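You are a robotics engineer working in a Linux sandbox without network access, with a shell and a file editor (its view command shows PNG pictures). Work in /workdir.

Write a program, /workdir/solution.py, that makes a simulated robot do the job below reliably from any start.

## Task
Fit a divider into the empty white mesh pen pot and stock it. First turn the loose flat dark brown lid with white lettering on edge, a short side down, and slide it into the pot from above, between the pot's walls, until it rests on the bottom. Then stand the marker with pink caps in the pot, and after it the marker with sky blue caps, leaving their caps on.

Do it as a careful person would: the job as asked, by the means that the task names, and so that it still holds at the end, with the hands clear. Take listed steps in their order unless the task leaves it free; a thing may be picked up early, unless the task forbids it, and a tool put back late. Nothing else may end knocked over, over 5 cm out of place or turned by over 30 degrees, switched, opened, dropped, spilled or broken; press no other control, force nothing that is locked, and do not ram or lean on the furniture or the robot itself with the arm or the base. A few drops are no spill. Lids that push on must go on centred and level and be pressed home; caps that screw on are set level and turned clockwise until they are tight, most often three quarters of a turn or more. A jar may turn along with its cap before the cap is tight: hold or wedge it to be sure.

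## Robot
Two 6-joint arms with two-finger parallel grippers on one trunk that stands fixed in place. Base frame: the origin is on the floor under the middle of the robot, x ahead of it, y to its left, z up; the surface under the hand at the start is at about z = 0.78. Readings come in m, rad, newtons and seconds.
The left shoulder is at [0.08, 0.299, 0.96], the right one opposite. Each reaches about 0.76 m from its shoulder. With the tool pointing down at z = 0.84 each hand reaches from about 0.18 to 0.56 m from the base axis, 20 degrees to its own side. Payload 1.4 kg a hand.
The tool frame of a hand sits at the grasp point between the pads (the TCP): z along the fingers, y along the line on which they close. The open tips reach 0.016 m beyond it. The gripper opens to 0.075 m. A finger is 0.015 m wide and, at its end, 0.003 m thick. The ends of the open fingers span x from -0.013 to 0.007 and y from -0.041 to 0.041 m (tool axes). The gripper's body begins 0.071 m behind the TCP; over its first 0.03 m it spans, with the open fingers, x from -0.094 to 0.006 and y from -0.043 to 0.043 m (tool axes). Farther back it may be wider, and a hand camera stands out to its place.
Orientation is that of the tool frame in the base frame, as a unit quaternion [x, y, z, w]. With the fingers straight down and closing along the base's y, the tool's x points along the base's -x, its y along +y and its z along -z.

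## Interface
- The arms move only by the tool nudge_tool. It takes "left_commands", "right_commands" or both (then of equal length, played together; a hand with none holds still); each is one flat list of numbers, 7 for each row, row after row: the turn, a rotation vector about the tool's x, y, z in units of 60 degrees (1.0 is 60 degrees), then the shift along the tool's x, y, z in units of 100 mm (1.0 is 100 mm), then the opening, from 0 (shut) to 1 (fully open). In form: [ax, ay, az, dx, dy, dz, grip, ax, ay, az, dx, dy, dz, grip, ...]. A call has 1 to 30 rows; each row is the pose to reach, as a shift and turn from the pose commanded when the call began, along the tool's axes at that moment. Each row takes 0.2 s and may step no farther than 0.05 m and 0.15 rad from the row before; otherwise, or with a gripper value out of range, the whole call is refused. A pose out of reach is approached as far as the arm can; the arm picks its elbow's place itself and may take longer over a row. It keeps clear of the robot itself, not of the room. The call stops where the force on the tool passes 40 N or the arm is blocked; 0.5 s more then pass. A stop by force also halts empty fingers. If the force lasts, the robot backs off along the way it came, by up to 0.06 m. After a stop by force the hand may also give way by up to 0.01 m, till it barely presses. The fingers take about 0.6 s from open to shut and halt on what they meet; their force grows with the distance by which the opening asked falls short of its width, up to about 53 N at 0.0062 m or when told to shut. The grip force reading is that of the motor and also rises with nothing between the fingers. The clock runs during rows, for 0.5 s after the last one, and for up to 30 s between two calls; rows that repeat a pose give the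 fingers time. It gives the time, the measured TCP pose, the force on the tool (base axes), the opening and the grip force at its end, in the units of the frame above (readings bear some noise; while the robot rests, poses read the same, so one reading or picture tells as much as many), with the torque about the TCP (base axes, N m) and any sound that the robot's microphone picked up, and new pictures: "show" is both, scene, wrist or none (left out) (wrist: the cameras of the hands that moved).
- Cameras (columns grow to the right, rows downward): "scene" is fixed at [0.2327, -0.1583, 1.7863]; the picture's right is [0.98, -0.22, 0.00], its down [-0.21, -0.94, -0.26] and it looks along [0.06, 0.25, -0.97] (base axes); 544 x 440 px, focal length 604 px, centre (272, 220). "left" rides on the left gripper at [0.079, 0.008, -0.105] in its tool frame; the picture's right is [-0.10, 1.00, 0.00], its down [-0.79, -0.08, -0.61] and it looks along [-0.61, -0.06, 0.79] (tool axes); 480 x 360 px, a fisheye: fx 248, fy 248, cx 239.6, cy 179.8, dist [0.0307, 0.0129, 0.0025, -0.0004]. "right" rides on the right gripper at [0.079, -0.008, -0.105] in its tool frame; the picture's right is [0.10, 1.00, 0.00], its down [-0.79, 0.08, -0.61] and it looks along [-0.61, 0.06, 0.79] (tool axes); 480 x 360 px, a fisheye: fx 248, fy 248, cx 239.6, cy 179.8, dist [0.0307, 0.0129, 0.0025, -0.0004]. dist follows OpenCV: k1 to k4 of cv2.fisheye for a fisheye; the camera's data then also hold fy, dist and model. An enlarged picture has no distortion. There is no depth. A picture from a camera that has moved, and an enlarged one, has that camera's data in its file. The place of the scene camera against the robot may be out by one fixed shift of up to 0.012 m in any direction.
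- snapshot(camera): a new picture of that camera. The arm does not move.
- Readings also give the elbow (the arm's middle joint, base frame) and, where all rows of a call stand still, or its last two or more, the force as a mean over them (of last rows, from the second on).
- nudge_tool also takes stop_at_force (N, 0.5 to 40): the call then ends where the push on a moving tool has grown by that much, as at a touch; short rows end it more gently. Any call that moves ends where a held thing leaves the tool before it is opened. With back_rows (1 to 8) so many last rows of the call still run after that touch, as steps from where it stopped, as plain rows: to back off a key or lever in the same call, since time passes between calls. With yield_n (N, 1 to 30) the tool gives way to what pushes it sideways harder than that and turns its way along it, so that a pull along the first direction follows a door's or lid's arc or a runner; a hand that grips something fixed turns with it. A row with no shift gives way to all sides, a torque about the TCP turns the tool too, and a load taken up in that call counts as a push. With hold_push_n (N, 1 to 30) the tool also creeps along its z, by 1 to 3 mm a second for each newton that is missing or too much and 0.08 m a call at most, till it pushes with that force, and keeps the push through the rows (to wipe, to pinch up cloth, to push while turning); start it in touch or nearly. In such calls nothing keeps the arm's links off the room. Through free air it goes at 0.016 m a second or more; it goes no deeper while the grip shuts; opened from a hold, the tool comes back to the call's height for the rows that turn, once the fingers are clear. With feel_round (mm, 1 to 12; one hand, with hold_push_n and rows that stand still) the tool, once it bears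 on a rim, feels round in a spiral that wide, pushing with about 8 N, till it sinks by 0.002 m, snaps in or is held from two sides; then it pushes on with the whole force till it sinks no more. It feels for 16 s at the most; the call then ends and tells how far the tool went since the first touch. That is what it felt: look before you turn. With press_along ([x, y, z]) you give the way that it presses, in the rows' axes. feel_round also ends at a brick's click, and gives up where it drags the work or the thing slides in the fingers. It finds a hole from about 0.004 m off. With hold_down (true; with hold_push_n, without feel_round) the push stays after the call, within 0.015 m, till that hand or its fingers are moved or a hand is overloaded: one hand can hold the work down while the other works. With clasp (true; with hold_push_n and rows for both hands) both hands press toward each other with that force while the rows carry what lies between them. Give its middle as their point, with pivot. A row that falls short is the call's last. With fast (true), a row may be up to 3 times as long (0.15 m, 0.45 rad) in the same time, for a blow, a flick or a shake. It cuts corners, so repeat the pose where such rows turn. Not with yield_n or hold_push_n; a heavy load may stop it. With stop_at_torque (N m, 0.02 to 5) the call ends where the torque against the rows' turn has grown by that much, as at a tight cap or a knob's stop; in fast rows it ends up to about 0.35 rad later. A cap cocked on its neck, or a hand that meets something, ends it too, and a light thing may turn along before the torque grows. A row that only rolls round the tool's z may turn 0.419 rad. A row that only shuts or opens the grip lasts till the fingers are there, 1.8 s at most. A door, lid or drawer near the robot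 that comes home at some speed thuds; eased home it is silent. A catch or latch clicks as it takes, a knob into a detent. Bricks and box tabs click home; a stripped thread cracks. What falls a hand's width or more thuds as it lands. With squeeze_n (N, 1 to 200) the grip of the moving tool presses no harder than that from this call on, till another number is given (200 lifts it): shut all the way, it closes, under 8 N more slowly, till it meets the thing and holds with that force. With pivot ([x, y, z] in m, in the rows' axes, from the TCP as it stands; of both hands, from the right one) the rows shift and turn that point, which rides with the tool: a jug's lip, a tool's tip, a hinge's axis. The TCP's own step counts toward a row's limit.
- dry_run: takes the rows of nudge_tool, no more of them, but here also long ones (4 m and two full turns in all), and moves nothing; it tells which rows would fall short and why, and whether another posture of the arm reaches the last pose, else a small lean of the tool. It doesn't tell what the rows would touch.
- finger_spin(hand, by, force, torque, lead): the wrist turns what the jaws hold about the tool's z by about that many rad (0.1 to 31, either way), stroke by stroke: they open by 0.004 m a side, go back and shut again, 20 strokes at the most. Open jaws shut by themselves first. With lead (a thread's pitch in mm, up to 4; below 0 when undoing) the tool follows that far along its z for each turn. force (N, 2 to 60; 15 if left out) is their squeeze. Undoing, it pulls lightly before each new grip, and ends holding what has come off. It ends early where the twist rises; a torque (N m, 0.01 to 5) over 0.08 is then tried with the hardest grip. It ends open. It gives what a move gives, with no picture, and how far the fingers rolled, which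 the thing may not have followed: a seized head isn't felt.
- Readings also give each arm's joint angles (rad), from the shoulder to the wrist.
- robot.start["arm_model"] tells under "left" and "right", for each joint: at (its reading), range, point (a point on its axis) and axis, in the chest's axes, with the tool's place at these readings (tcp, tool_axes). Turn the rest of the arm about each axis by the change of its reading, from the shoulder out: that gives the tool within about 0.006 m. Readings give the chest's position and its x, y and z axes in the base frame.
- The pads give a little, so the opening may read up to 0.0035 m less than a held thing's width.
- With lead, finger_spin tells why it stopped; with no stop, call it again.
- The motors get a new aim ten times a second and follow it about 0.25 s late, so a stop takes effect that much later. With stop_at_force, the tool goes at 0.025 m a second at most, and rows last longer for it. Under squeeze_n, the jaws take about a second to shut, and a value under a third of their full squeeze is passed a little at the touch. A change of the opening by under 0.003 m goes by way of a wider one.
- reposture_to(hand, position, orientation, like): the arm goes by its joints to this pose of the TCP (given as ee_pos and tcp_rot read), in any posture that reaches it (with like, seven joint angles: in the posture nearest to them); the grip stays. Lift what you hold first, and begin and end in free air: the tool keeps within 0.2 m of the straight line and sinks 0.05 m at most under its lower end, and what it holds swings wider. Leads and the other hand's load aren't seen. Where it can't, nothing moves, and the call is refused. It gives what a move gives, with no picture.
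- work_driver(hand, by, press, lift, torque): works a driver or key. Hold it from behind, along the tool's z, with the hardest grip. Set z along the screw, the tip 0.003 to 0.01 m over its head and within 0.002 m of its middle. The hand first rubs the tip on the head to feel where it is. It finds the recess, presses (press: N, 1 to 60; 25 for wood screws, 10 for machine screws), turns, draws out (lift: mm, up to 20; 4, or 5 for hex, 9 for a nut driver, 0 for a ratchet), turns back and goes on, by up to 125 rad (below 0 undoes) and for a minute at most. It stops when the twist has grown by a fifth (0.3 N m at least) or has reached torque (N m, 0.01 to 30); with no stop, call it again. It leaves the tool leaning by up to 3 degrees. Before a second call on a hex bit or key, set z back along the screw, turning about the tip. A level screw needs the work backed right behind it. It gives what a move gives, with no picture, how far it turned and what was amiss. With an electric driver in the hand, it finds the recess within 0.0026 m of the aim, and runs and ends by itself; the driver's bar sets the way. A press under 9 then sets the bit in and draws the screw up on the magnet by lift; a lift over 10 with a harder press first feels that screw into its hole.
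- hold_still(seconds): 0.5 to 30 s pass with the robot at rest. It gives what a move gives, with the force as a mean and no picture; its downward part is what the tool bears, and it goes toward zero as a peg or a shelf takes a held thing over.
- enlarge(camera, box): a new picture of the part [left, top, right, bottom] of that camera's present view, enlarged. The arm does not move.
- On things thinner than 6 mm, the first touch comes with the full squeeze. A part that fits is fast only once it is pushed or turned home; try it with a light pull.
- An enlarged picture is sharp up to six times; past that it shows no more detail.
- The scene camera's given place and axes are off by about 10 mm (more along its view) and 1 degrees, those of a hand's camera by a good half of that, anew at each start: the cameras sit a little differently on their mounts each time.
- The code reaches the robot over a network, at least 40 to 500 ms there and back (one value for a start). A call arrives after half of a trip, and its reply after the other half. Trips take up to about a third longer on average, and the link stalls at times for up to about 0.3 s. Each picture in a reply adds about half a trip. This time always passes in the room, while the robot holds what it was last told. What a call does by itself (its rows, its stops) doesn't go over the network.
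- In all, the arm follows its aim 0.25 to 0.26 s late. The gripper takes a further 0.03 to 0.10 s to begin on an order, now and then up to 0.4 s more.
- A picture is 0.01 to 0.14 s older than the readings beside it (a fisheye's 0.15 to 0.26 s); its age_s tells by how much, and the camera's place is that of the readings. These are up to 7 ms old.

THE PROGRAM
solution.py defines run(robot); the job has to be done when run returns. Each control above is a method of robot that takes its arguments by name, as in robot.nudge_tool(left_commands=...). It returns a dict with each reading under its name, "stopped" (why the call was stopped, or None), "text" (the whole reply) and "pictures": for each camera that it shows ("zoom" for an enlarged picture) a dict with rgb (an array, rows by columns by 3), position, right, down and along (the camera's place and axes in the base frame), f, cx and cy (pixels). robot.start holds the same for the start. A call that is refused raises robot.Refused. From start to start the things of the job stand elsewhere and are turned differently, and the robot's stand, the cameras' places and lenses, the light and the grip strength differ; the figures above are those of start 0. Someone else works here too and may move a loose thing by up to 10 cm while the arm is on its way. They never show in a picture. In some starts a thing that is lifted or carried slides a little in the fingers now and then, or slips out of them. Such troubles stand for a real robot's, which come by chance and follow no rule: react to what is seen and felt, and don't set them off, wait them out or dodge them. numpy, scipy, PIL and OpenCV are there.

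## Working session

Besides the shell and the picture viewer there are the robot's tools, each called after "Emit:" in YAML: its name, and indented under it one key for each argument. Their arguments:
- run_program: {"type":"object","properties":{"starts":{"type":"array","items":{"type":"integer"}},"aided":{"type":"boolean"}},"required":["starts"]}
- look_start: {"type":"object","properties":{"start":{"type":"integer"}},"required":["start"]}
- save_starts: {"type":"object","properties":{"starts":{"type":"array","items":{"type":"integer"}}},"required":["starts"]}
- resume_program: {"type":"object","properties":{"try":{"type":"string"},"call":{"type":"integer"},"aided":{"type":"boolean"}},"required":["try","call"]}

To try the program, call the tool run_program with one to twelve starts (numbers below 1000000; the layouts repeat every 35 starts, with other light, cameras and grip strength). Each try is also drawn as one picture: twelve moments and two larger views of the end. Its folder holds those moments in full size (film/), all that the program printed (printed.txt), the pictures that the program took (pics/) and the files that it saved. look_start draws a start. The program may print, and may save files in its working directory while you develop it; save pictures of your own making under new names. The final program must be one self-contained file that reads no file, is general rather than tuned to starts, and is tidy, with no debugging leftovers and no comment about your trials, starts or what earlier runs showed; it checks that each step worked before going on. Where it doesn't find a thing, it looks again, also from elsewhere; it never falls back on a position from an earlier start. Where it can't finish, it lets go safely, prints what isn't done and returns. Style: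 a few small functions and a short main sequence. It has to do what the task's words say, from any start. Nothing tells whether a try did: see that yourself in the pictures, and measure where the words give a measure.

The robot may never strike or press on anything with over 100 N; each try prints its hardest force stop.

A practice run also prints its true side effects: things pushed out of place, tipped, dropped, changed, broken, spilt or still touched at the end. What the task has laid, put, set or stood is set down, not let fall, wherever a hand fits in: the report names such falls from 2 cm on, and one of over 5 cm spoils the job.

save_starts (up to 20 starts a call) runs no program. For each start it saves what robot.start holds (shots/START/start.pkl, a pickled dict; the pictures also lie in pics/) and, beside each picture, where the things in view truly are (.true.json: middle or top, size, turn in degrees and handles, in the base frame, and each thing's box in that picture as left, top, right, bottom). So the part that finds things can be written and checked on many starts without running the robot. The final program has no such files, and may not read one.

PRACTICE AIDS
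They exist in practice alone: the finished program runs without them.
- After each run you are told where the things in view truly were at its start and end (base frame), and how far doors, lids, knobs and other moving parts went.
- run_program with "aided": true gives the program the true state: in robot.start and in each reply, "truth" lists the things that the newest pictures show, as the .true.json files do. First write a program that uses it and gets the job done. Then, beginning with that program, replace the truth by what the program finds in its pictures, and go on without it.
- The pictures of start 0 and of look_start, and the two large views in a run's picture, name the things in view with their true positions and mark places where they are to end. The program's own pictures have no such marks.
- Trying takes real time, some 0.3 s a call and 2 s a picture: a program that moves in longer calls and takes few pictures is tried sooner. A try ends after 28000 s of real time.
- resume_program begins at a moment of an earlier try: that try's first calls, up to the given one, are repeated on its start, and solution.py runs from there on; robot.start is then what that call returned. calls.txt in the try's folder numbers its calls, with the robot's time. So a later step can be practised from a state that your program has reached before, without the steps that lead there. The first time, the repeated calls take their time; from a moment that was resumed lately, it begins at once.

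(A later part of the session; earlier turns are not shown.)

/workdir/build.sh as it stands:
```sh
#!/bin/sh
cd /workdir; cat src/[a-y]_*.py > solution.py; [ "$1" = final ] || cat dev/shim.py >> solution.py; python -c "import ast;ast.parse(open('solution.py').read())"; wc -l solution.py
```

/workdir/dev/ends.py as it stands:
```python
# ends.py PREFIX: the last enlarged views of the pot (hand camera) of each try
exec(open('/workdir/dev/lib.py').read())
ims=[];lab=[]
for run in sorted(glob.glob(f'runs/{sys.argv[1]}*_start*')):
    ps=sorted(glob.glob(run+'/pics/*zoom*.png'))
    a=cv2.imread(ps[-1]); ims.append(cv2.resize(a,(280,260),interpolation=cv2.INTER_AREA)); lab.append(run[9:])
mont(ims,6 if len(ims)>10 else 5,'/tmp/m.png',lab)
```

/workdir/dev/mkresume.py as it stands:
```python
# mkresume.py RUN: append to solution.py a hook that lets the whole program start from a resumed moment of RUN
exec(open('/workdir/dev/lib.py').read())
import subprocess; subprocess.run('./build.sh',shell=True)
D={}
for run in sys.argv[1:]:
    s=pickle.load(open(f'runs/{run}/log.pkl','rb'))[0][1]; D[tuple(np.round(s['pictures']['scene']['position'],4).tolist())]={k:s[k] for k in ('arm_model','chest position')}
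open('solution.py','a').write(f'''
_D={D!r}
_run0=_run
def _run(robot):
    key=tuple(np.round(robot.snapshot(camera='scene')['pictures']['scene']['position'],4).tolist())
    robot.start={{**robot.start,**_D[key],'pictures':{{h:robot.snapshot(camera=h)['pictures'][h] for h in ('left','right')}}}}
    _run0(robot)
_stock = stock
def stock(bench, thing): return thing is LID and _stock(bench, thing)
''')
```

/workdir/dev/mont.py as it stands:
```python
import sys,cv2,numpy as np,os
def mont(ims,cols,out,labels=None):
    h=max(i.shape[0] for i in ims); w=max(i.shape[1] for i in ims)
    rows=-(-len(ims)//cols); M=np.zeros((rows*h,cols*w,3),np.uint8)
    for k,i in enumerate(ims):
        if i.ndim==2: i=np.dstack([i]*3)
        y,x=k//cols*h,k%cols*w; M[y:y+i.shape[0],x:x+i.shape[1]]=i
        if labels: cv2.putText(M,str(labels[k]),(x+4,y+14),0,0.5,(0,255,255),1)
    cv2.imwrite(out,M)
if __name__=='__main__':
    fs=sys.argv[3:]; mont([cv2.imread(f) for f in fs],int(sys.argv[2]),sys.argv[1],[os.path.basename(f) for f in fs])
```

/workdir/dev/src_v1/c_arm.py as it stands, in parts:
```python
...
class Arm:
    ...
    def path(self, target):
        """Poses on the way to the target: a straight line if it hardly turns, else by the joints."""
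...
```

View /tmp/m.png

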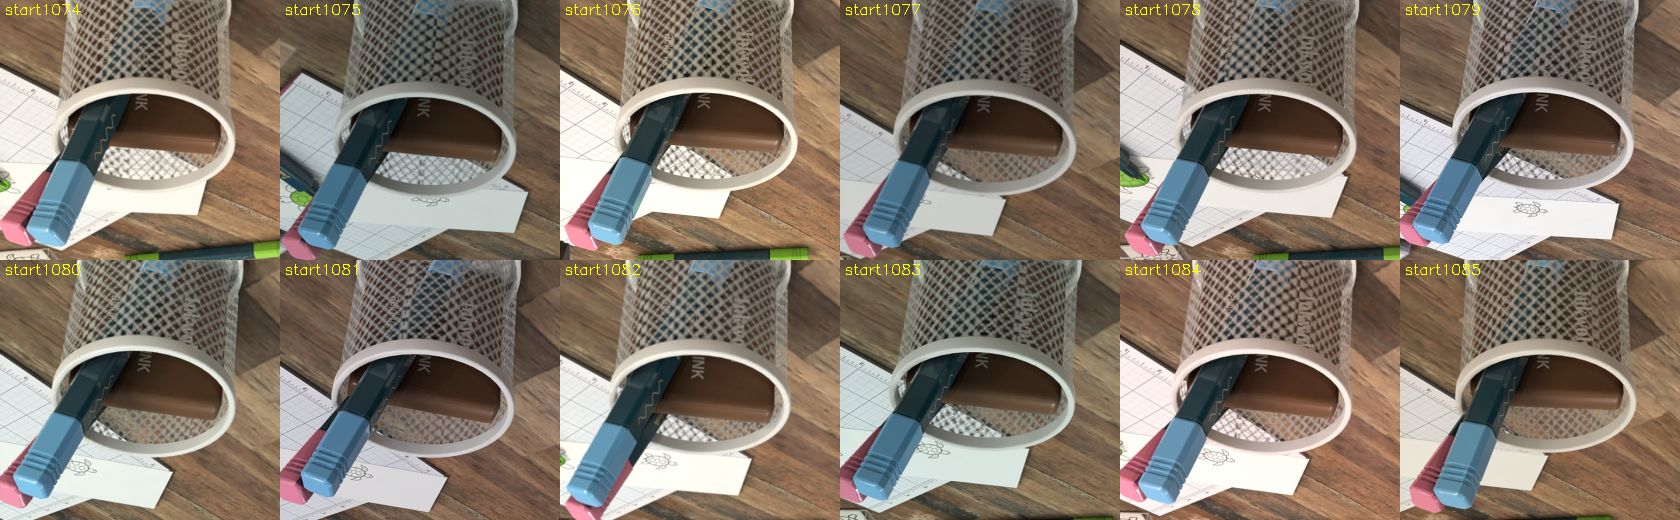

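View /workdir/runs/038_start1075/film.png

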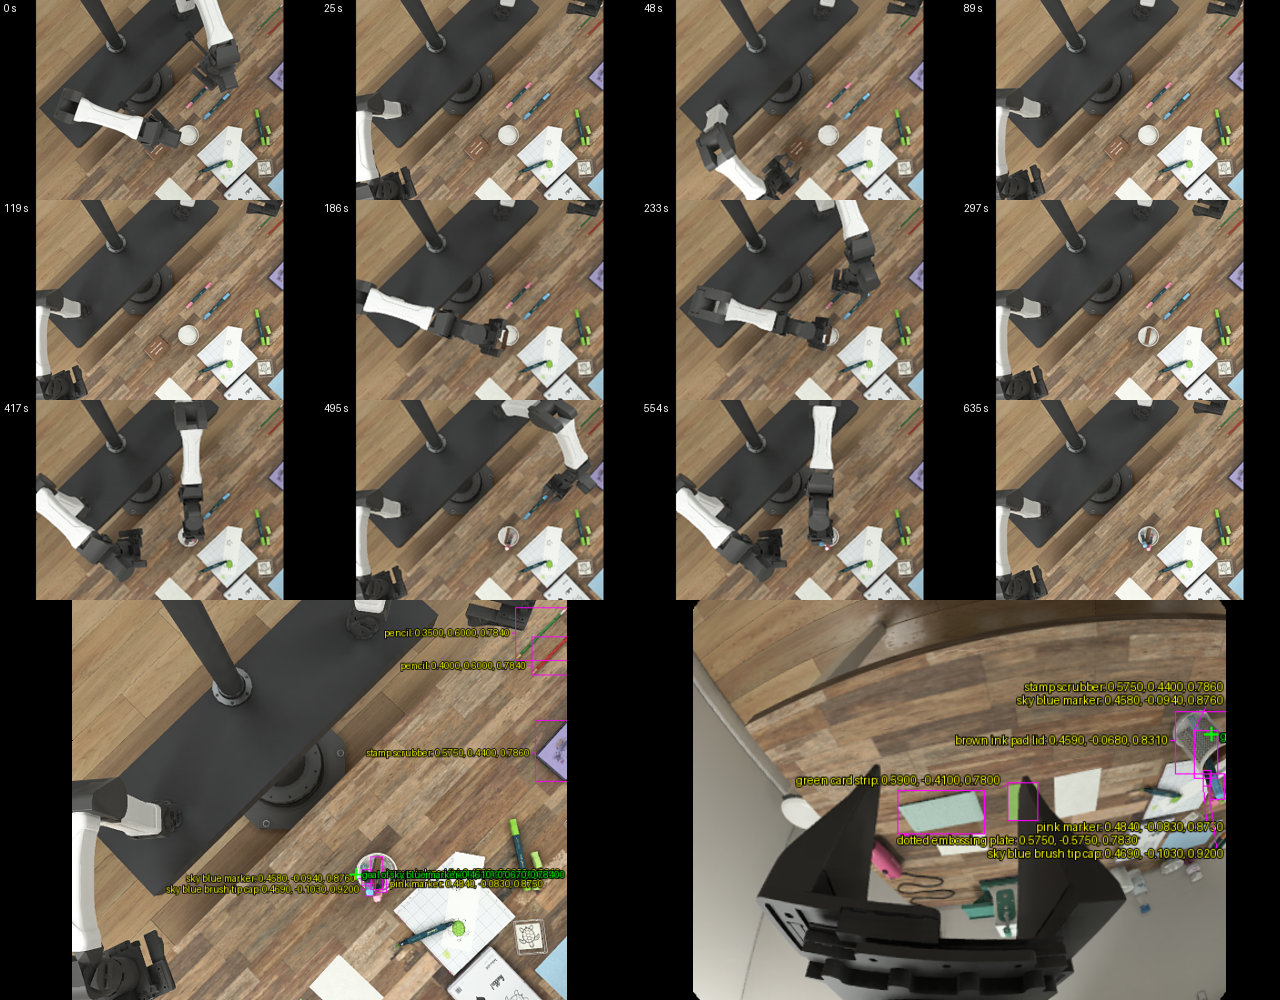

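Emit:
run_program:
  starts: [20011,48302,77777,130459,246801,333334,419056,502718,614283,728190,859641,990127]

```text
start 20011: the program ran to its end; ended at 658 s after 240 calls; force stops 0; side effects: none; picture: runs/039_start20011/film.png
truly, at the start (base frame, m): brown ink pad lid middle [0.35, -0.15, 0.786], turned -90.0 degrees; pen pot top [0.398, 0.007, 0.784], turned 43.0 degrees; pink marker middle [0.32, 0.165, 0.787], turned 0.0 degrees; sky blue marker middle [0.41, 0.185, 0.787], turned 0.0 degrees; pink brush tip cap middle [0.32, 0.212, 0.787], turned 0.0 degrees; pink fine tip cap middle [0.32, 0.088, 0.787], turned 180.0 degrees; sky blue fine tip cap middle [0.41, 0.108, 0.787], turned 180.0 degrees; sky blue brush tip cap middle [0.41, 0.232, 0.787], turned 0.0 degrees; pen pot middle [0.398, 0.007, 0.829], turned 43.0 degrees; dotted embossing plate middle [0.525, -0.525, 0.783], turned -88.0 degrees; green card strip middle [0.54, -0.36, 0.78]; dark green fine tip cap middle [0.559, 0.272, 0.787], turned 54.0 degrees; white card panel middle [0.548, -0.245, 0.78]; turtle card strip middle [0.592, 0.075, 0.784]; dark green marker middle [0.621, 0.228, 0.787], turned -126.0 degrees; grid paper pad middle [0.596, 0.042, 0.782], turned -92.0 degrees
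truly, at the end (base frame, m): brown ink pad lid middle [0.399, 0.005, 0.831], turned -141.0 degrees; pen pot top [0.4, 0.005, 0.784], turned 43.0 degrees; pink marker middle [0.425, -0.007, 0.875], turned -126.0 degrees; sky blue marker middle [0.403, -0.022, 0.874], turned -140.0 degrees; dotted embossing plate middle [0.525, -0.525, 0.783], turned -88.0 degrees; green card strip middle [0.54, -0.36, 0.78]; dark green fine tip cap middle [0.559, 0.272, 0.787], turned 54.0 degrees
truly, parts that move: spray button slides from 0 (shut) to 6 (open) mm: -0 at the start, -0 to -0 on the way, -0 at the end; square punch ram slides from 0 (shut) to 8 (open) mm: -0 at the start, -0 to -0 on the way, -0 at the end
the lid slipped out of the fingers
the lid is not to be seen in the pot
done

start 48302: the program ran to its end; ended at 557 s after 203 calls; force stops 0; side effects: none; picture: runs/039_start48302/film.png
truly, at the start (base frame, m): brown ink pad lid middle [0.4, -0.2, 0.786], turned -90.0 degrees; pen pot top [0.424, -0.038, 0.784], turned 10.0 degrees; pink marker middle [0.37, 0.115, 0.787], turned 0.0 degrees; sky blue marker middle [0.46, 0.135, 0.787], turned 0.0 degrees; pink brush tip cap middle [0.37, 0.162, 0.787], turned 0.0 degrees; pink fine tip cap middle [0.37, 0.038, 0.787], turned 180.0 degrees; sky blue brush tip cap middle [0.46, 0.182, 0.787], turned 0.0 degrees; pen pot middle [0.424, -0.038, 0.829], turned 10.0 degrees; sky blue fine tip cap middle [0.46, 0.058, 0.787], turned 180.0 degrees; dark green fine tip cap middle [0.609, 0.222, 0.787], turned 54.0 degrees; white card panel middle [0.598, -0.295, 0.78]; light green marker middle [0.626, -0.096, 0.79], turned 157.0 degrees; turtle card strip middle [0.642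, 0.025, 0.784]; dark green marker middle [0.672, 0.178, 0.787], turned -126.0 degrees; grid paper pad middle [0.646, -0.008, 0.782], turned -92.0 degrees; light green fine tip cap middle [0.692, 0.203, 0.787], turned 61.0 degrees
truly, at the end (base frame, m): brown ink pad lid middle [0.428, -0.042, 0.831], turned -150.0 degrees; pen pot top [0.429, -0.041, 0.784], turned 11.0 degrees; pink marker middle [0.45, -0.059, 0.874], turned -128.0 degrees; sky blue marker middle [0.423, -0.068, 0.876], turned -141.0 degrees; green card strip middle [0.59, -0.41, 0.78]; dotted embossing plate middle [0.575, -0.575, 0.783], turned -88.0 degrees; sky blue brush tip cap middle [0.432, -0.078, 0.921], turned -141.0 degrees; pink brush tip cap middle [0.453, -0.078, 0.916], turned -128.0 degrees; white card panel middle [0.598, -0.295, 0.78]
truly, parts that move: spray button slides from 0 (shut) to 6 (open) mm: -0 at the start, -0 to -0 on the way, -0 at the end; square punch ram slides from 0 (shut) to 8 (open) mm: -0 at the start, -0 to -0 on the way, -0 at the end
done

start 77777: the program ran to its end; ended at 542 s after 204 calls; force stops 0; side effects: none; picture: runs/039_start77777/film.png
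truly, at the start (base frame, m): brown ink pad lid middle [0.4, -0.15, 0.786], turned -90.0 degrees; pen pot top [0.418, 0.0, 0.784], turned 6.0 degrees; pink marker middle [0.37, 0.165, 0.787], turned 0.0 degrees; sky blue marker middle [0.46, 0.185, 0.787], turned 0.0 degrees; pink brush tip cap middle [0.37, 0.212, 0.787], turned 0.0 degrees; pink fine tip cap middle [0.37, 0.088, 0.787], turned 180.0 degrees; sky blue brush tip cap middle [0.46, 0.232, 0.787], turned 0.0 degrees; sky blue fine tip cap middle [0.46, 0.108, 0.787], turned 180.0 degrees; pen pot middle [0.418, 0.0, 0.829], turned 6.0 degrees; dotted embossing plate middle [0.575, -0.525, 0.783], turned -88.0 degrees; green card strip middle [0.59, -0.36, 0.78]; dark green fine tip cap middle [0.609, 0.272, 0.787], turned 54.0 degrees; white card panel middle [0.598, -0.245, 0.78]
truly, at the end (base frame, m): brown ink pad lid middle [0.418, -0.001, 0.831], turned -136.0 degrees; pen pot top [0.419, 0.0, 0.784], turned 6.0 degrees; pink marker middle [0.444, -0.012, 0.874], turned -134.0 degrees; sky blue marker middle [0.423, -0.028, 0.876], turned -132.0 degrees; pencil middle [0.35, 0.65, 0.784], turned -90.0 degrees; pencil middle [0.4, 0.65, 0.784], turned -90.0 degrees; dotted embossing plate middle [0.575, -0.525, 0.783], turned -88.0 degrees; stamp scrubber middle [0.575, 0.49, 0.786], turned -88.0 degrees; green card strip middle [0.59, -0.36, 0.78]
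truly, parts that move: spray button slides from 0 (shut) to 6 (open) mm: -0 at the start, -0 to -0 on the way, -0 at the end; square punch ram slides from 0 (shut) to 8 (open) mm: -0 at the start, -0 to -0 on the way, -0 at the end
done

start 130459: the program ran to its end; ended at 499 s after 198 calls; force stops 0; side effects: none; picture: runs/039_start130459/film.png
truly, at the start (base frame, m): brown ink pad lid middle [0.45, -0.2, 0.786], turned -90.0 degrees; pen pot top [0.514, -0.062, 0.784], turned -153.0 degrees; pink marker middle [0.42, 0.115, 0.787], turned 0.0 degrees; sky blue marker middle [0.51, 0.135, 0.787], turned 0.0 degrees; pink brush tip cap middle [0.42, 0.162, 0.787], turned 0.0 degrees; pink fine tip cap middle [0.42, 0.038, 0.787], turned 180.0 degrees; sky blue brush tip cap middle [0.51, 0.182, 0.787], turned 0.0 degrees; sky blue fine tip cap middle [0.51, 0.058, 0.787], turned 180.0 degrees; pen pot middle [0.514, -0.062, 0.829], turned -153.0 degrees; dark green fine tip cap middle [0.659, 0.222, 0.787], turned 54.0 degrees; dotted embossing plate middle [0.625, -0.575, 0.783], turned -88.0 degrees; green card strip middle [0.64, -0.41, 0.78]
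truly, at the end (base frame, m): brown ink pad lid middle [0.515, -0.062, 0.831], turned -154.0 degrees; pen pot top [0.515, -0.062, 0.784], turned -155.0 degrees; pink marker middle [0.536, -0.077, 0.872], turned -143.0 degrees; sky blue marker middle [0.512, -0.09, 0.875], turned -129.0 degrees
truly, parts that move: spray button slides from 0 (shut) to 6 (open) mm: -0 at the start, -0 to -0 on the way, -0 at the end; square punch lever turns from 0 (shut) to 20 (open) degrees: -0 at the start, -0 to -0 on the way, -0 at the end; square punch ram slides from 0 (shut) to 8 (open) mm: -0 at the start, -0 to -0 on the way, -0 at the end
done

start 246801: the program ran to its end; ended at 1189 s after 469 calls; force stops 0; side effects: none; picture: runs/039_start246801/film.png
truly, at the start (base frame, m): brown ink pad lid middle [0.4, -0.15, 0.786], turned -90.0 degrees; pen pot top [0.448, 0.018, 0.784], turned 127.0 degrees; pink marker middle [0.37, 0.165, 0.787], turned 0.0 degrees; sky blue marker middle [0.46, 0.185, 0.787], turned 0.0 degrees; pink brush tip cap middle [0.37, 0.212, 0.787], turned 0.0 degrees; pen pot middle [0.448, 0.018, 0.829], turned 127.0 degrees; sky blue brush tip cap middle [0.46, 0.232, 0.787], turned 0.0 degrees; pink fine tip cap middle [0.37, 0.088, 0.787], turned 180.0 degrees; sky blue fine tip cap middle [0.46, 0.108, 0.787], turned 180.0 degrees; white card panel middle [0.598, -0.245, 0.78]; dark green fine tip cap middle [0.609, 0.272, 0.787], turned 54.0 degrees; light green marker middle [0.626, -0.046, 0.79], turned 157.0 degrees; dark green marker middle [0.672, 0.228, 0.787], turned -126.0 degrees; green card strip middle [0.59, -0.36, 0.78]; grid paper pad middle [0.646, 0.042, 0.782], turned -92.0 degrees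; turtle card strip middle [0.642, 0.075, 0.784]
truly, at the end (base frame, m): brown ink pad lid middle [0.444, 0.016, 0.831], turned 38.0 degrees; pen pot top [0.447, 0.018, 0.784], turned 126.0 degrees; pink marker middle [0.471, 0.004, 0.873], turned -134.0 degrees; sky blue marker middle [0.446, -0.009, 0.875], turned -130.0 degrees; pencil middle [0.35, 0.65, 0.784], turned -90.0 degrees; pencil middle [0.4, 0.65, 0.784], turned -90.0 degrees; stamp scrubber middle [0.575, 0.49, 0.786], turned -88.0 degrees; green card strip middle [0.59, -0.36, 0.78]; dotted embossing plate middle [0.575, -0.525, 0.783], turned -88.0 degrees; sky blue brush tip cap middle [0.458, -0.019, 0.919], turned -130.0 degrees
truly, parts that move: spray button slides from 0 (shut) to 6 (open) mm: -0 at the start, -0 to -0 on the way, -0 at the end; square punch ram slides from 0 (shut) to 8 (open) mm: -0 at the start, -0 to -0 on the way, -0 at the end; square punch lever turns from 0 (shut) to 20 (open) degrees: -0 at the start, -0 to -0 on the way, -0 at the end
the lid slipped out of the fingers
the lid is not to be seen in the pot
the lid was not found
the lid is not where it was
the lid is not to be seen in the pot
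the lid was not found
the lid is not where it was
the lid is not to be seen in the pot
the lid was not found
the lid is not where it was
the lid is not to be seen in the pot
the lid was not found
the lid is not where it was
the lid is not to be seen in the pot
the lid was not found
done

start 333334: the program ran to its end; ended at 748 s after 264 calls; force stops 0; side effects: none; picture: runs/039_start333334/film.png
truly, at the start (base frame, m): brown ink pad lid middle [0.45, -0.2, 0.786], turned -90.0 degrees; pen pot top [0.466, -0.065, 0.784], turned 17.0 degrees; pink marker middle [0.42, 0.115, 0.787], turned 0.0 degrees; sky blue marker middle [0.51, 0.135, 0.787], turned 0.0 degrees; pink brush tip cap middle [0.42, 0.162, 0.787], turned 0.0 degrees; pink fine tip cap middle [0.42, 0.038, 0.787], turned 180.0 degrees; sky blue brush tip cap middle [0.51, 0.182, 0.787], turned 0.0 degrees; sky blue fine tip cap middle [0.51, 0.058, 0.787], turned 180.0 degrees; pen pot middle [0.466, -0.065, 0.829], turned 17.0 degrees; dark green fine tip cap middle [0.659, 0.222, 0.787], turned 54.0 degrees; dotted embossing plate middle [0.625, -0.575, 0.783], turned -88.0 degrees; green card strip middle [0.64, -0.41, 0.78]
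truly, at the end (base frame, m): brown ink pad lid middle [0.464, -0.072, 0.831], turned -151.0 degrees; pen pot top [0.469, -0.069, 0.784], turned 17.0 degrees; pink marker middle [0.489, -0.087, 0.875], turned -125.0 degrees; sky blue marker middle [0.463, -0.097, 0.876], turned -132.0 degrees; sky blue brush tip cap middle [0.471, -0.108, 0.921], turned -132.0 degrees; stamp scrubber middle [0.625, 0.44, 0.786], turned -88.0 degrees; pink brush tip cap middle [0.493, -0.105, 0.918], turned -125.0 degrees; green card strip middle [0.64, -0.41, 0.78]; dotted embossing plate middle [0.625, -0.575, 0.783], turned -88.0 degrees
truly, parts that move: spray button slides from 0 (shut) to 6 (open) mm: -0 at the start, -0 to -0 on the way, -0 at the end; square punch ram slides from 0 (shut) to 8 (open) mm: -0 at the start, -0 to -0 on the way, -0 at the end; square punch lever turns from 0 (shut) to 20 (open) degrees: -0 at the start, -0 to -0 on the way, -0 at the end
the lid slipped out of the fingers
the lid is not to be seen in the pot
the lid was not found
done

start 419056: the program ran to its end; ended at 556 s after 211 calls; force stops 0; side effects: none; picture: runs/039_start419056/film.png
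truly, at the start (base frame, m): brown ink pad lid middle [0.45, -0.15, 0.786], turned -90.0 degrees; pen pot top [0.482, -0.018, 0.784], turned 4.0 degrees; pink marker middle [0.42, 0.165, 0.787], turned 0.0 degrees; sky blue marker middle [0.51, 0.185, 0.787], turned 0.0 degrees; pink fine tip cap middle [0.42, 0.088, 0.787], turned 180.0 degrees; pink brush tip cap middle [0.42, 0.212, 0.787], turned 0.0 degrees; sky blue fine tip cap middle [0.51, 0.108, 0.787], turned 180.0 degrees; pen pot middle [0.482, -0.018, 0.829], turned 4.0 degrees; sky blue brush tip cap middle [0.51, 0.232, 0.787], turned 0.0 degrees; dotted embossing plate middle [0.625, -0.525, 0.783], turned -88.0 degrees; green card strip middle [0.64, -0.36, 0.78]; dark green fine tip cap middle [0.659, 0.272, 0.787], turned 54.0 degrees; turtle card strip middle [0.692, 0.075, 0.784]
truly, at the end (base frame, m): brown ink pad lid middle [0.484, -0.022, 0.831], turned -151.0 degrees; pen pot top [0.485, -0.021, 0.784], turned 5.0 degrees; pink marker middle [0.506, -0.039, 0.874], turned -127.0 degrees; sky blue marker middle [0.478, -0.047, 0.876], turned -128.0 degrees; stamp scrubber middle [0.625, 0.49, 0.786], turned -88.0 degrees; dotted embossing plate middle [0.625, -0.525, 0.783], turned -88.0 degrees
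truly, parts that move: spray button slides from 0 (shut) to 6 (open) mm: -0 at the start, -0 to -0 on the way, -0 at the end; square punch ram slides from 0 (shut) to 8 (open) mm: -0 at the start, -0 to -0 on the way, -0 at the end
done

start 502718: the program ran to its end; ended at 642 s after 215 calls; force stops 0; side effects: none; picture: runs/039_start502718/film.png
truly, at the start (base frame, m): brown ink pad lid middle [0.35, -0.15, 0.786], turned -90.0 degrees; pen pot top [0.371, -0.015, 0.784], turned 22.0 degrees; pink marker middle [0.32, 0.165, 0.787], turned 0.0 degrees; sky blue marker middle [0.41, 0.185, 0.787], turned 0.0 degrees; pink brush tip cap middle [0.32, 0.212, 0.787], turned 0.0 degrees; pen pot middle [0.371, -0.015, 0.829], turned 22.0 degrees; sky blue brush tip cap middle [0.41, 0.232, 0.787], turned 0.0 degrees; pink fine tip cap middle [0.32, 0.088, 0.787], turned 180.0 degrees; sky blue fine tip cap middle [0.41, 0.108, 0.787], turned 180.0 degrees; dark green fine tip cap middle [0.559, 0.272, 0.787], turned 54.0 degrees; light green marker middle [0.576, -0.046, 0.79], turned 157.0 degrees; white card panel middle [0.548, -0.245, 0.78]; dark green marker middle [0.621, 0.228, 0.787], turned -126.0 degrees; turtle card strip middle [0.592, 0.075, 0.784]; light green fine tip cap middle [0.642, 0.253, 0.787], turned 61.0 degrees; grid paper pad middle [0.596, 0.042, 0.782], turned -92.0 degrees
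truly, at the end (base frame, m): brown ink pad lid middle [0.373, -0.018, 0.831], turned -133.0 degrees; pen pot top [0.374, -0.016, 0.784], turned 21.0 degrees; pink marker middle [0.398, -0.027, 0.875], turned -133.0 degrees; sky blue marker middle [0.376, -0.044, 0.877], turned -135.0 degrees; dotted embossing plate middle [0.525, -0.525, 0.783], turned -88.0 degrees; stamp scrubber middle [0.525, 0.49, 0.786], turned -88.0 degrees; pencil middle [0.3, 0.65, 0.784], turned -90.0 degrees; green card strip middle [0.54, -0.36, 0.78]; dark green fine tip cap middle [0.559, 0.272, 0.787], turned 54.0 degrees; white card panel middle [0.548, -0.245, 0.78]; sky blue brush tip cap middle [0.387, -0.05, 0.922], turned -135.0 degrees; thanks stamp middle [0.645, 0.385, 0.789], turned -82.0 degrees
truly, parts that move: spray button slides from 0 (shut) to 6 (open) mm: -0 at the start, -0 to -0 on the way, -0 at the end; square punch lever turns from 0 (shut) to 20 (open) degrees: -0 at the start, -0 to -0 on the way, -0 at the end
done

start 614283: the program ran to its end; ended at 575 s after 202 calls; force stops 0; side effects: none; picture: runs/039_start614283/film.png
truly, at the start (base frame, m): brown ink pad lid middle [0.4, -0.2, 0.786], turned -90.0 degrees; pen pot top [0.428, -0.049, 0.784], turned 66.0 degrees; pink marker middle [0.37, 0.115, 0.787], turned 0.0 degrees; sky blue marker middle [0.46, 0.135, 0.787], turned 0.0 degrees; pink brush tip cap middle [0.37, 0.162, 0.787], turned 0.0 degrees; pink fine tip cap middle [0.37, 0.038, 0.787], turned 180.0 degrees; pen pot middle [0.428, -0.049, 0.829], turned 66.0 degrees; sky blue brush tip cap middle [0.46, 0.182, 0.787], turned 0.0 degrees; sky blue fine tip cap middle [0.46, 0.058, 0.787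], turned 180.0 degrees; dark green fine tip cap middle [0.609, 0.222, 0.787], turned 54.0 degrees; turtle card strip middle [0.642, 0.025, 0.784]; light green marker middle [0.626, -0.096, 0.79], turned 157.0 degrees; white card panel middle [0.598, -0.295, 0.78]; dark green marker middle [0.672, 0.178, 0.787], turned -126.0 degrees; grid paper pad middle [0.646, -0.008, 0.782], turned -92.0 degrees; light green fine tip cap middle [0.692, 0.203, 0.787], turned 61.0 degrees
truly, at the end (base frame, m): brown ink pad lid middle [0.429, -0.052, 0.831], turned -145.0 degrees; pen pot top [0.43, -0.051, 0.784], turned 66.0 degrees; pink marker middle [0.453, -0.065, 0.873], turned -134.0 degrees; sky blue marker middle [0.429, -0.079, 0.876], turned -136.0 degrees; pencil middle [0.35, 0.6, 0.784], turned -90.0 degrees; pencil middle [0.4, 0.6, 0.784], turned -90.0 degrees; sky blue brush tip cap middle [0.44, -0.088, 0.92], turned -136.0 degrees; pink brush tip cap middle [0.46, -0.084, 0.915], turned -134.0 degrees; green card strip middle [0.59, -0.41, 0.78]; stamp scrubber middle [0.575, 0.44, 0.786], turned -88.0 degrees; stamp cleaner spray middle [0.58, 0.575, 0.83], turned -90.0 degrees; dotted embossing plate middle [0.575, -0.575, 0.783], turned -88.0 degrees; white card panel middle [0.598, -0.295, 0.78]
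truly, parts that move: spray button slides from 0 (shut) to 6 (open) mm: -0 at the start, -0 to -0 on the way, -0 at the end; square punch ram slides from 0 (shut) to 8 (open) mm: -0 at the start, -0 to -0 on the way, -0 at the end
done

start 728190: the program ran to its end; ended at 639 s after 226 calls; force stops 0; side effects: none; picture: runs/039_start728190/film.png
truly, at the start (base frame, m): brown ink pad lid middle [0.35, -0.1, 0.786], turned -90.0 degrees; pen pot top [0.37, 0.044, 0.784], turned -55.0 degrees; pink marker middle [0.32, 0.215, 0.787], turned 0.0 degrees; sky blue marker middle [0.41, 0.235, 0.787], turned 0.0 degrees; pink brush tip cap middle [0.32, 0.262, 0.787], turned 0.0 degrees; sky blue brush tip cap middle [0.41, 0.282, 0.787], turned 0.0 degrees; pink fine tip cap middle [0.32, 0.138, 0.787], turned 180.0 degrees; sky blue fine tip cap middle [0.41, 0.158, 0.787], turned 180.0 degrees; pen pot middle [0.37, 0.044, 0.829], turned -55.0 degrees; dotted embossing plate middle [0.525, -0.475, 0.783], turned -88.0 degrees; dark green fine tip cap middle [0.559, 0.322, 0.787], turned 54.0 degrees; green card strip middle [0.54, -0.31, 0.78]; dark green marker middle [0.622, 0.278, 0.787], turned -126.0 degrees; turtle card strip middle [0.592, 0.125, 0.784]; grid paper pad middle [0.596, 0.092, 0.782], turned -92.0 degrees; white card panel middle [0.548, -0.195, 0.78]
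truly, at the end (base frame, m): brown ink pad lid middle [0.371, 0.042, 0.831], turned -132.0 degrees; pen pot top [0.373, 0.043, 0.784], turned -58.0 degrees; pink marker middle [0.397, 0.03, 0.874], turned -132.0 degrees; sky blue marker middle [0.352, 0.029, 0.878], turned -129.0 degrees; dotted embossing plate middle [0.525, -0.475, 0.783], turned -88.0 degrees; stamp scrubber middle [0.525, 0.54, 0.786], turned -88.0 degrees; green card strip middle [0.54, -0.31, 0.78]; dark green fine tip cap middle [0.559, 0.322, 0.787], turned 54.0 degrees; sky blue brush tip cap middle [0.352, 0.029, 0.925], turned -129.0 degrees
truly, parts that move: spray button slides from 0 (shut) to 6 (open) mm: -0 at the start, -0 to -0 on the way, -0 at the end; square punch lever turns from 0 (shut) to 20 (open) degrees: -0 at the start, -0 to -0 on the way, -0 at the end
done

start 859641: the program ran to its end; ended at 579 s after 205 calls; force stops 0; side effects: none; picture: runs/039_start859641/film.png
truly, at the start (base frame, m): brown ink pad lid middle [0.4, -0.15, 0.786], turned -90.0 degrees; pen pot top [0.43, -0.004, 0.784], turned -120.0 degrees; pink marker middle [0.37, 0.165, 0.787], turned 0.0 degrees; sky blue marker middle [0.46, 0.185, 0.787], turned 0.0 degrees; pink brush tip cap middle [0.37, 0.212, 0.787], turned 0.0 degrees; pink fine tip cap middle [0.37, 0.088, 0.787], turned 180.0 degrees; sky blue fine tip cap middle [0.46, 0.108, 0.787], turned 180.0 degrees; pen pot middle [0.43, -0.004, 0.829], turned -120.0 degrees; sky blue brush tip cap middle [0.46, 0.232, 0.787], turned 0.0 degrees; dotted embossing plate middle [0.575, -0.525, 0.783], turned -88.0 degrees; green card strip middle [0.59, -0.36, 0.78]; dark green fine tip cap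 middle [0.609, 0.272, 0.787], turned 54.0 degrees; turtle card strip middle [0.642, 0.075, 0.784]; grid paper pad middle [0.646, 0.042, 0.782], turned -92.0 degrees; dark green marker middle [0.672, 0.228, 0.787], turned -126.0 degrees; white card panel middle [0.598, -0.245, 0.78]
truly, at the end (base frame, m): brown ink pad lid middle [0.432, -0.007, 0.831], turned -138.0 degrees; pen pot top [0.433, -0.006, 0.784], turned -123.0 degrees; pink marker middle [0.457, -0.02, 0.874], turned -131.0 degrees; sky blue marker middle [0.433, -0.034, 0.876], turned -130.0 degrees; dotted embossing plate middle [0.575, -0.525, 0.783], turned -88.0 degrees; stamp scrubber middle [0.575, 0.49, 0.786], turned -88.0 degrees; green card strip middle [0.59, -0.36, 0.78]
truly, parts that move: spray button slides from 0 (shut) to 6 (open) mm: -0 at the start, -0 to -0 on the way, -0 at the end; square punch ram slides from 0 (shut) to 8 (open) mm: -0 at the start, -0 to -0 on the way, -0 at the end
done

start 990127: the program ran to its end; ended at 581 s after 212 calls; force stops 0; side effects: none; picture: runs/039_start990127/film.png
truly, at the start (base frame, m): brown ink pad lid middle [0.4, -0.15, 0.786], turned -90.0 degrees; pen pot top [0.42, -0.004, 0.784], turned -136.0 degrees; pink marker middle [0.37, 0.165, 0.787], turned 0.0 degrees; sky blue marker middle [0.46, 0.185, 0.787], turned 0.0 degrees; pink brush tip cap middle [0.37, 0.212, 0.787], turned 0.0 degrees; sky blue brush tip cap middle [0.46, 0.232, 0.787], turned 0.0 degrees; pink fine tip cap middle [0.37, 0.088, 0.787], turned 180.0 degrees; sky blue fine tip cap middle [0.46, 0.108, 0.787], turned 180.0 degrees; pen pot middle [0.42, -0.004, 0.829], turned -136.0 degrees; dark green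 fine tip cap middle [0.609, 0.272, 0.787], turned 54.0 degrees; dotted embossing plate middle [0.575, -0.525, 0.783], turned -88.0 degrees; green card strip middle [0.59, -0.36, 0.78]; dark green marker middle [0.672, 0.228, 0.787], turned -126.0 degrees; turtle card strip middle [0.642, 0.075, 0.784]; grid paper pad middle [0.646, 0.042, 0.782], turned -92.0 degrees; light green fine tip cap middle [0.692, 0.253, 0.787], turned 61.0 degrees
truly, at the end (base frame, m): brown ink pad lid middle [0.421, -0.008, 0.831], turned -138.0 degrees; pen pot top [0.422, -0.007, 0.784], turned -138.0 degrees; pink marker middle [0.447, -0.019, 0.874], turned -126.0 degrees; sky blue marker middle [0.424, -0.034, 0.876], turned -130.0 degrees; pencil middle [0.35, 0.65, 0.784], turned -90.0 degrees; pencil middle [0.4, 0.65, 0.784], turned -90.0 degrees; stamp scrubber middle [0.575, 0.49, 0.786], turned -88.0 degrees; dotted embossing plate middle [0.575, -0.525, 0.783], turned -88.0 degrees; green card strip middle [0.59, -0.36, 0.78]; sky blue brush tip cap middle [0.436, -0.041, 0.921], turned -130.0 degrees
truly, parts that move: spray button slides from 0 (shut) to 6 (open) mm: -0 at the start, -0 to -0 on the way, -0 at the end; square punch ram slides from 0 (shut) to 8 (open) mm: -0 at the start, -0 to -0 on the way, -0 at the end
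done
```

```bash
cd /workdir && md5sum solution.py dev/final_a.py && python dev/ends.py 039 && ls runs/039_start246801 && ls runs/039_start246801/pics | wc -l && sed -n 44,125p runs/039_start246801/calls.txt | cut -c1-70 | awk '{printf "%s | ", $0} NR%3==0{print ""}'; cat dev/pick.py
```

```text
6290c69178e0e8857b1c4289c7b8ff15  solution.py
6290c69178e0e8857b1c4289c7b8ff15  dev/final_a.py
calls.txt
film
film.png
pics
printed.txt
solution.py
484
44 110.9 s nudge_tool | 45 111.0 s snapshot | 46 111.1 s enlarge | 
47 111.5 s snapshot | 48 115.1 s enlarge | 49 115.5 s enlarge | 
50 116.0 s enlarge | 51 116.6 s enlarge | 52 117.2 s enlarge | 
53 124.3 s nudge_tool | 54 127.5 s nudge_tool | 55 127.5 s snapshot | 
56 135.7 s enlarge | 57 136.2 s enlarge | 58 136.8 s enlarge | 
59 137.5 s enlarge | 60 138.1 s enlarge | 61 145.3 s nudge_tool | 
62 148.5 s nudge_tool | 63 155.1 s nudge_tool | 64 157.3 s nudge_tool | 
65 157.4 s snapshot | 66 164.2 s enlarge | 67 164.8 s enlarge | 
68 165.3 s enlarge | 69 166.0 s enlarge | 70 166.6 s enlarge | 
71 173.7 s nudge_tool | 72 175.9 s nudge_tool | 73 176.0 s snapshot | 
74 177.2 s enlarge | 75 178.8 s nudge_tool | 76 185.4 s nudge_tool | 
77 189.4 s nudge_tool | 78 189.5 s snapshot | 79 193.9 s nudge_tool | 
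80 194.0 s snapshot | 81 197.2 s nudge_tool | 82 197.3 s snapshot | 
83 205.3 s nudge_tool | 84 211.9 s nudge_tool | 85 215.9 s nudge_tool | 
86 216.0 s snapshot | 87 216.1 s enlarge | 88 223.0 s nudge_tool | 
89 225.2 s nudge_tool | 90 225.2 s snapshot | 91 229.2 s enlarge | 
92 237.2 s nudge_tool | 93 239.3 s nudge_tool | 94 239.4 s snapshot | 
95 239.6 s enlarge | 96 239.9 s snapshot | 97 244.4 s enlarge | 
98 245.0 s enlarge | 99 245.5 s enlarge | 100 245.8 s enlarge | 
101 246.2 s enlarge | 102 253.1 s nudge_tool | 103 256.3 s nudge_tool | 
104 256.4 s snapshot | 105 262.8 s enlarge | 106 263.1 s enlarge | 
107 263.5 s enlarge | 108 263.9 s enlarge | 109 264.2 s enlarge | 
110 271.2 s nudge_tool | 111 274.4 s nudge_tool | 112 281.0 s nudge_tool | 
113 282.4 s nudge_tool | 114 282.4 s snapshot | 115 289.1 s enlarge | 
116 289.6 s enlarge | 117 290.1 s enlarge | 118 290.5 s enlarge | 
119 291.1 s enlarge | 120 298.2 s nudge_tool | 121 299.6 s nudge_tool | 
122 299.6 s snapshot | 123 300.6 s enlarge | 124 302.0 s nudge_tool | 
125 308.6 s nudge_tool | # pick.py cols scale RUN:idx ...
exec(open('/workdir/dev/lib.py').read())
cols=int(sys.argv[1]); k=float(sys.argv[2]); TH={t.name:t for t in globals().values() if isinstance(t,Thing)}
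ims=[];lab=[];C={}
for a in sys.argv[3:]:
    run,ii=a.split(':'); L=C.setdefault(run,loadlog(run+'/../'+run) if 0 else None) or loadlog(run); C[run]=L
    for i in map(int,ii.split(',')):
        v=viewof(L,i); kk=k*360/v.rgb.shape[0]; im=cv2.resize(v.rgb.astype(np.uint8)[...,::-1],None,fx=kk,fy=kk,interpolation=cv2.INTER_AREA); txt=run[4:]+'#'+str(i)
        for t2,f in L:
            if t2=='fit' and f['index']==i and f['thing'] in TH:
                v.pose=f['cam']; th=TH[f['thing']]; txt+=f" {f['thing'][:4]} {f['score']:.2f}"
                for tint,p in th.probes(carry(inv(f['pose']),v.pose[:3,3])):
                    if tint=='white' and th is LID: continue
                    for u in (v.pixels(carry(f['pose'],p[0] if tint=='white' else (p[0]+p[1])/2))+.5)*kk:
                        if 0<=u[0]<im.shape[1] and 0<=u[1]<im.shape[0]: im[int(u[1]),int(u[0])]=(0,255,0)
        ims.append(im); lab.append(txt)
mont(ims,cols,'/tmp/m.png',lab)
```

View /tmp/m.png

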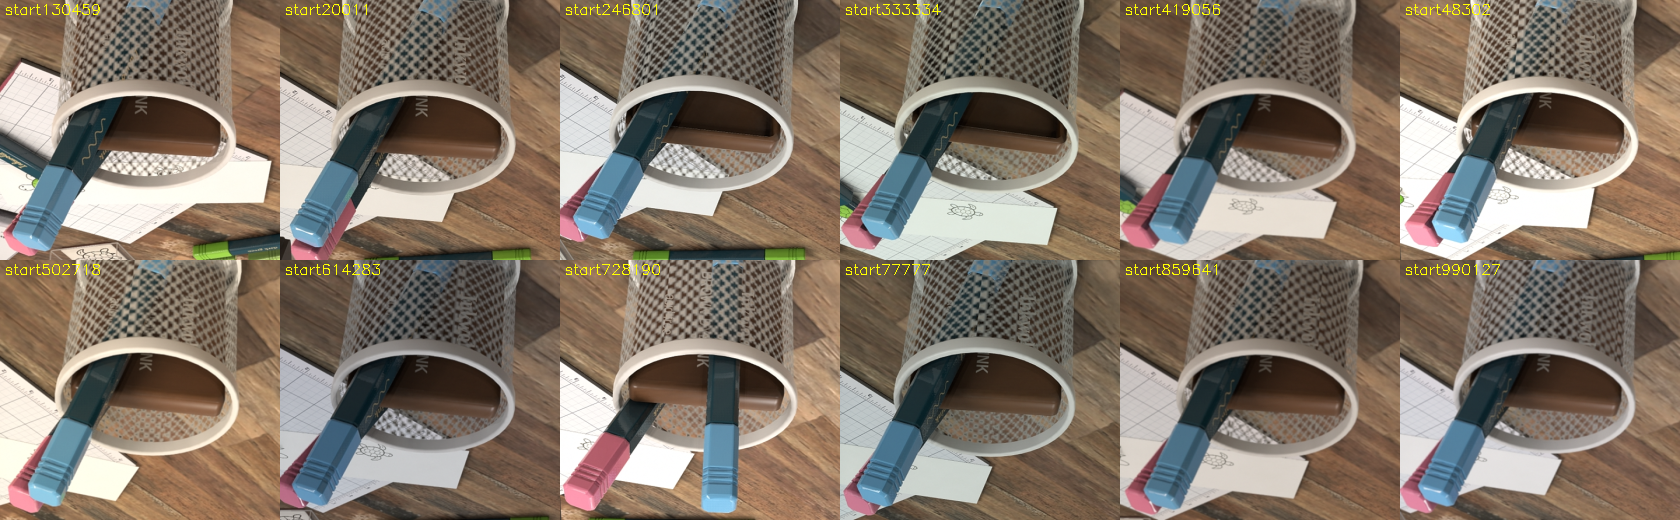

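```bash
cd /workdir && ls runs/039_start246801/pics | sed -n 60,135p | grep png | tr '\n' ' '; echo; grep -n -A3 'def mont\|def loadlog\|def viewof' dev/lib.py | cut -c1-200; head -3 dev/lib.py | cut -c1-200
```

```text
061_scene.png 062_zoom.png 063_zoom.png 064_zoom.png 065_zoom.png 066_zoom.png 070_right.png 071_zoom.png 073_zoom.png 074_zoom.png 075_zoom.png 076_zoom.png 083_left.png 084_zoom.png 086_zoom.png 087_zoom.png 088_zoom.png 089_zoom.png 093_scene.png 094_zoom.png 099_right.png 101_right.png 104_right.png 109_scene.png 110_zoom.png 113_right.png 114_zoom.png 118_scene.png 119_zoom.png 120_scene.png 121_zoom.png 122_zoom.png 123_zoom.png 124_zoom.png 125_zoom.png 129_right.png 130_zoom.png 131_zoom.png 
16:def loadlog(run):
17-    L=pickle.load(open(sorted(glob.glob(f'/workdir/runs/{run}*/log.pkl'),key=len)[0],'rb'))
18-    for t,r in L:
19-        for p in r.get('pictures',{}).values():
--
22:def viewof(L,i,cam=None):
23-    v=View(list(L[i][1]['pictures'].values())[0],'x')
24-    for t,r in L:
25-        if t in('look','fit') and r['index']==i: v.pose=r['cam']
import pickle,json,sys,time,glob
sys.path.insert(0,'/workdir/dev')
from mont import mont
```

```bash
cd /workdir && python - <<'E'
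import sys,cv2; sys.path.insert(0,'dev')
from mont import mont
n=['094_zoom','099_right','101_right','104_right']
mont([cv2.resize(cv2.imread(f'runs/039_start246801/pics/{k}.png'),(480,360)) for k in n],4,'/tmp/m.png',n)
E
python dev/mkresume.py >/dev/null; ./build.sh; cat >> solution.py <<'E'
_stock = stock
def stock(bench, thing): return thing is LID and _stock(bench, thing)
E
```

```text
927 solution.py
```

View /tmp/m.png

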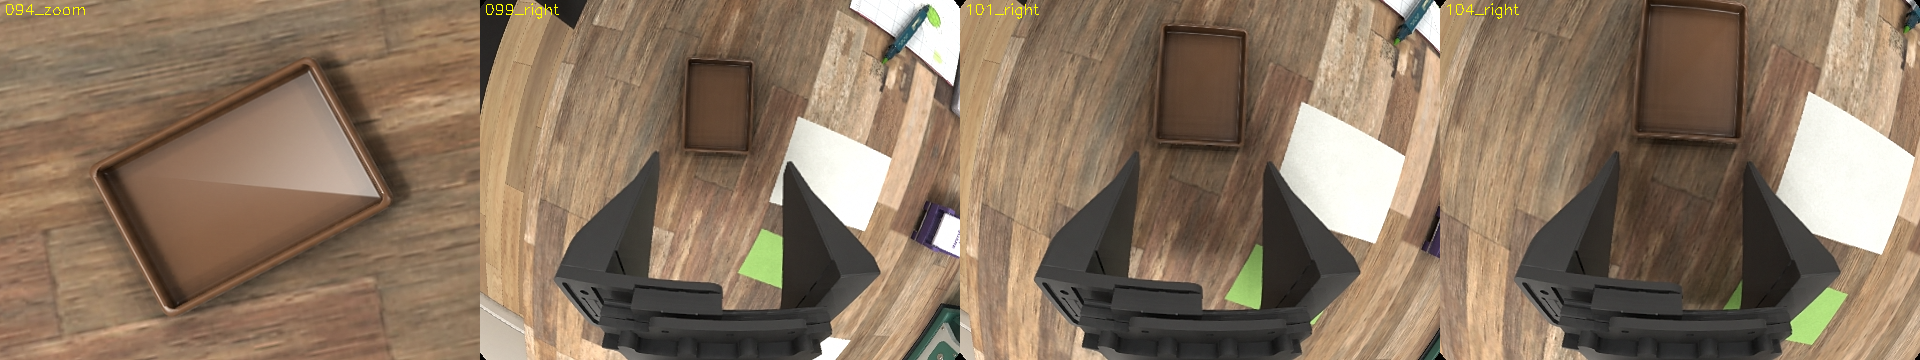

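Emit:
save_starts:
  starts: [246801,333334]

```text
shots/246801: start.pkl, pics/000_scene.true.json, pics/000_right.true.json, pics/000_left.true.json
shots/333334: start.pkl, pics/000_scene.true.json, pics/000_right.true.json, pics/000_left.true.json
```

```bash
cd /workdir && sed -i "s#s=pickle.load(open(f'runs/{run}/log.pkl','rb'))\[0\]\[1\]#s=pickle.load(open(f'shots/{run}/start.pkl','rb')) if run.isdigit() else pickle.load(open(f'runs/{run}/log.pkl','rb'))[0][1]#" dev/mkresume.py && python dev/mkresume.py 246801 333334 && tail -8 solution.py | cut -c1-120; sed -n 30,44p runs/039_start246801/calls.txt | tr '\n' '|'; echo; sed -n 30,52p runs/039_start333334/calls.txt | tr '\n' '|'
```

```text
927 solution.py
_D={(0.504, -0.0299, 2.0112): {'arm_model': {'left': {'at': [0.24312, 0.18483, 0.0, 1.4961, 1.4577, 1.56312, 0.2426], 'r
_run0=_run
def _run(robot):
    key=tuple(np.round(robot.snapshot(camera='scene')['pictures']['scene']['position'],4).tolist())
    robot.start={**robot.start,**_D[key],'pictures':{h:robot.snapshot(camera=h)['pictures'][h] for h in ('left','right')
    _run0(robot)
_stock = stock
def stock(bench, thing): return thing is LID and _stock(bench, thing)
30 69.3 s nudge_tool|31 72.8 s nudge_tool|32 72.8 s snapshot|33 77.1 s nudge_tool|34 83.7 s nudge_tool|35 88.1 s nudge_tool|36 89.7 s nudge_tool|37 89.8 s snapshot|38 89.9 s enlarge|39 96.7 s nudge_tool|40 98.9 s nudge_tool|41 98.9 s snapshot|42 102.0 s enlarge|43 109.5 s nudge_tool|44 110.9 s nudge_tool|
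30 74.8 s nudge_tool|31 75.0 s snapshot|32 81.0 s nudge_tool|33 84.5 s nudge_tool|34 84.8 s snapshot|35 93.8 s nudge_tool|36 100.6 s nudge_tool|37 105.0 s nudge_tool|38 106.7 s nudge_tool|39 106.9 s snapshot|40 107.3 s enlarge|41 114.3 s nudge_tool|42 116.8 s nudge_tool|43 117.1 s snapshot|44 119.9 s enlarge|45 127.8 s nudge_tool|46 130.2 s nudge_tool|47 130.4 s snapshot|48 130.8 s enlarge|49 131.3 s snapshot|50 135.7 s enlarge|51 136.3 s enlarge|52 137.1 s enlarge|
```

Emit:
resume_program:
  try: "039_start246801"
  call: 44
  aided: true

```text
start 246801: the program ran to its end; ended at 410 s after 129 calls; force stops 0; side effects: none; picture: runs/041_start246801/film.png
truly, at the start (base frame, m): brown ink pad lid middle [0.4, -0.15, 0.786], turned -90.0 degrees; pen pot top [0.448, 0.018, 0.784], turned 127.0 degrees; pink marker middle [0.37, 0.165, 0.787], turned 0.0 degrees; sky blue marker middle [0.46, 0.185, 0.787], turned 0.0 degrees; pink brush tip cap middle [0.37, 0.212, 0.787], turned 0.0 degrees; pen pot middle [0.448, 0.018, 0.829], turned 127.0 degrees; sky blue brush tip cap middle [0.46, 0.232, 0.787], turned 0.0 degrees; pink fine tip cap middle [0.37, 0.088, 0.787], turned 180.0 degrees; sky blue fine tip cap middle [0.46, 0.108, 0.787], turned 180.0 degrees; white card panel middle [0.598, -0.245, 0.78]; dark green fine tip cap middle [0.609, 0.272, 0.787], turned 54.0 degrees; light green marker middle [0.626, -0.046, 0.79], turned 157.0 degrees; dark green marker middle [0.672, 0.228, 0.787], turned -126.0 degrees; green card strip middle [0.59, -0.36, 0.78]; grid paper pad middle [0.646, 0.042, 0.782], turned -92.0 degrees; turtle card strip middle [0.642, 0.075, 0.784]
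truly, at the end (base frame, m): brown ink pad lid middle [0.449, 0.019, 0.831], turned -134.0 degrees; pen pot top [0.447, 0.017, 0.784], turned 128.0 degrees; pink marker middle [0.37, 0.165, 0.787], turned 0.0 degrees; sky blue marker middle [0.46, 0.185, 0.787], turned 0.0 degrees; pencil middle [0.35, 0.65, 0.784], turned -90.0 degrees; pencil middle [0.4, 0.65, 0.784], turned -90.0 degrees; pink brush tip cap middle [0.37, 0.212, 0.787], turned 0.0 degrees; stamp scrubber middle [0.575, 0.49, 0.786], turned -88.0 degrees; sky blue brush tip cap middle [0.46, 0.232, 0.787], turned 0.0 degrees; green card strip middle [0.59, -0.36, 0.78]; dotted embossing plate middle [0.575, -0.525, 0.783], turned -88.0 degrees; white card panel middle [0.598, -0.245, 0.78]
truly, parts that move: spray button slides from 0 (shut) to 6 (open) mm: -0 at the start, -0 to -0 on the way, -0 at the end; square punch lever turns from 0 (shut) to 20 (open) degrees: -0 at the start, -0 to -0 on the way, -0 at the end; square punch ram slides from 0 (shut) to 8 (open) mm: -0 at the start, -0 to -0 on the way, -0 at the end
the lid was not found
the lid was not found
not in the pot: pink marker, blue marker
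```

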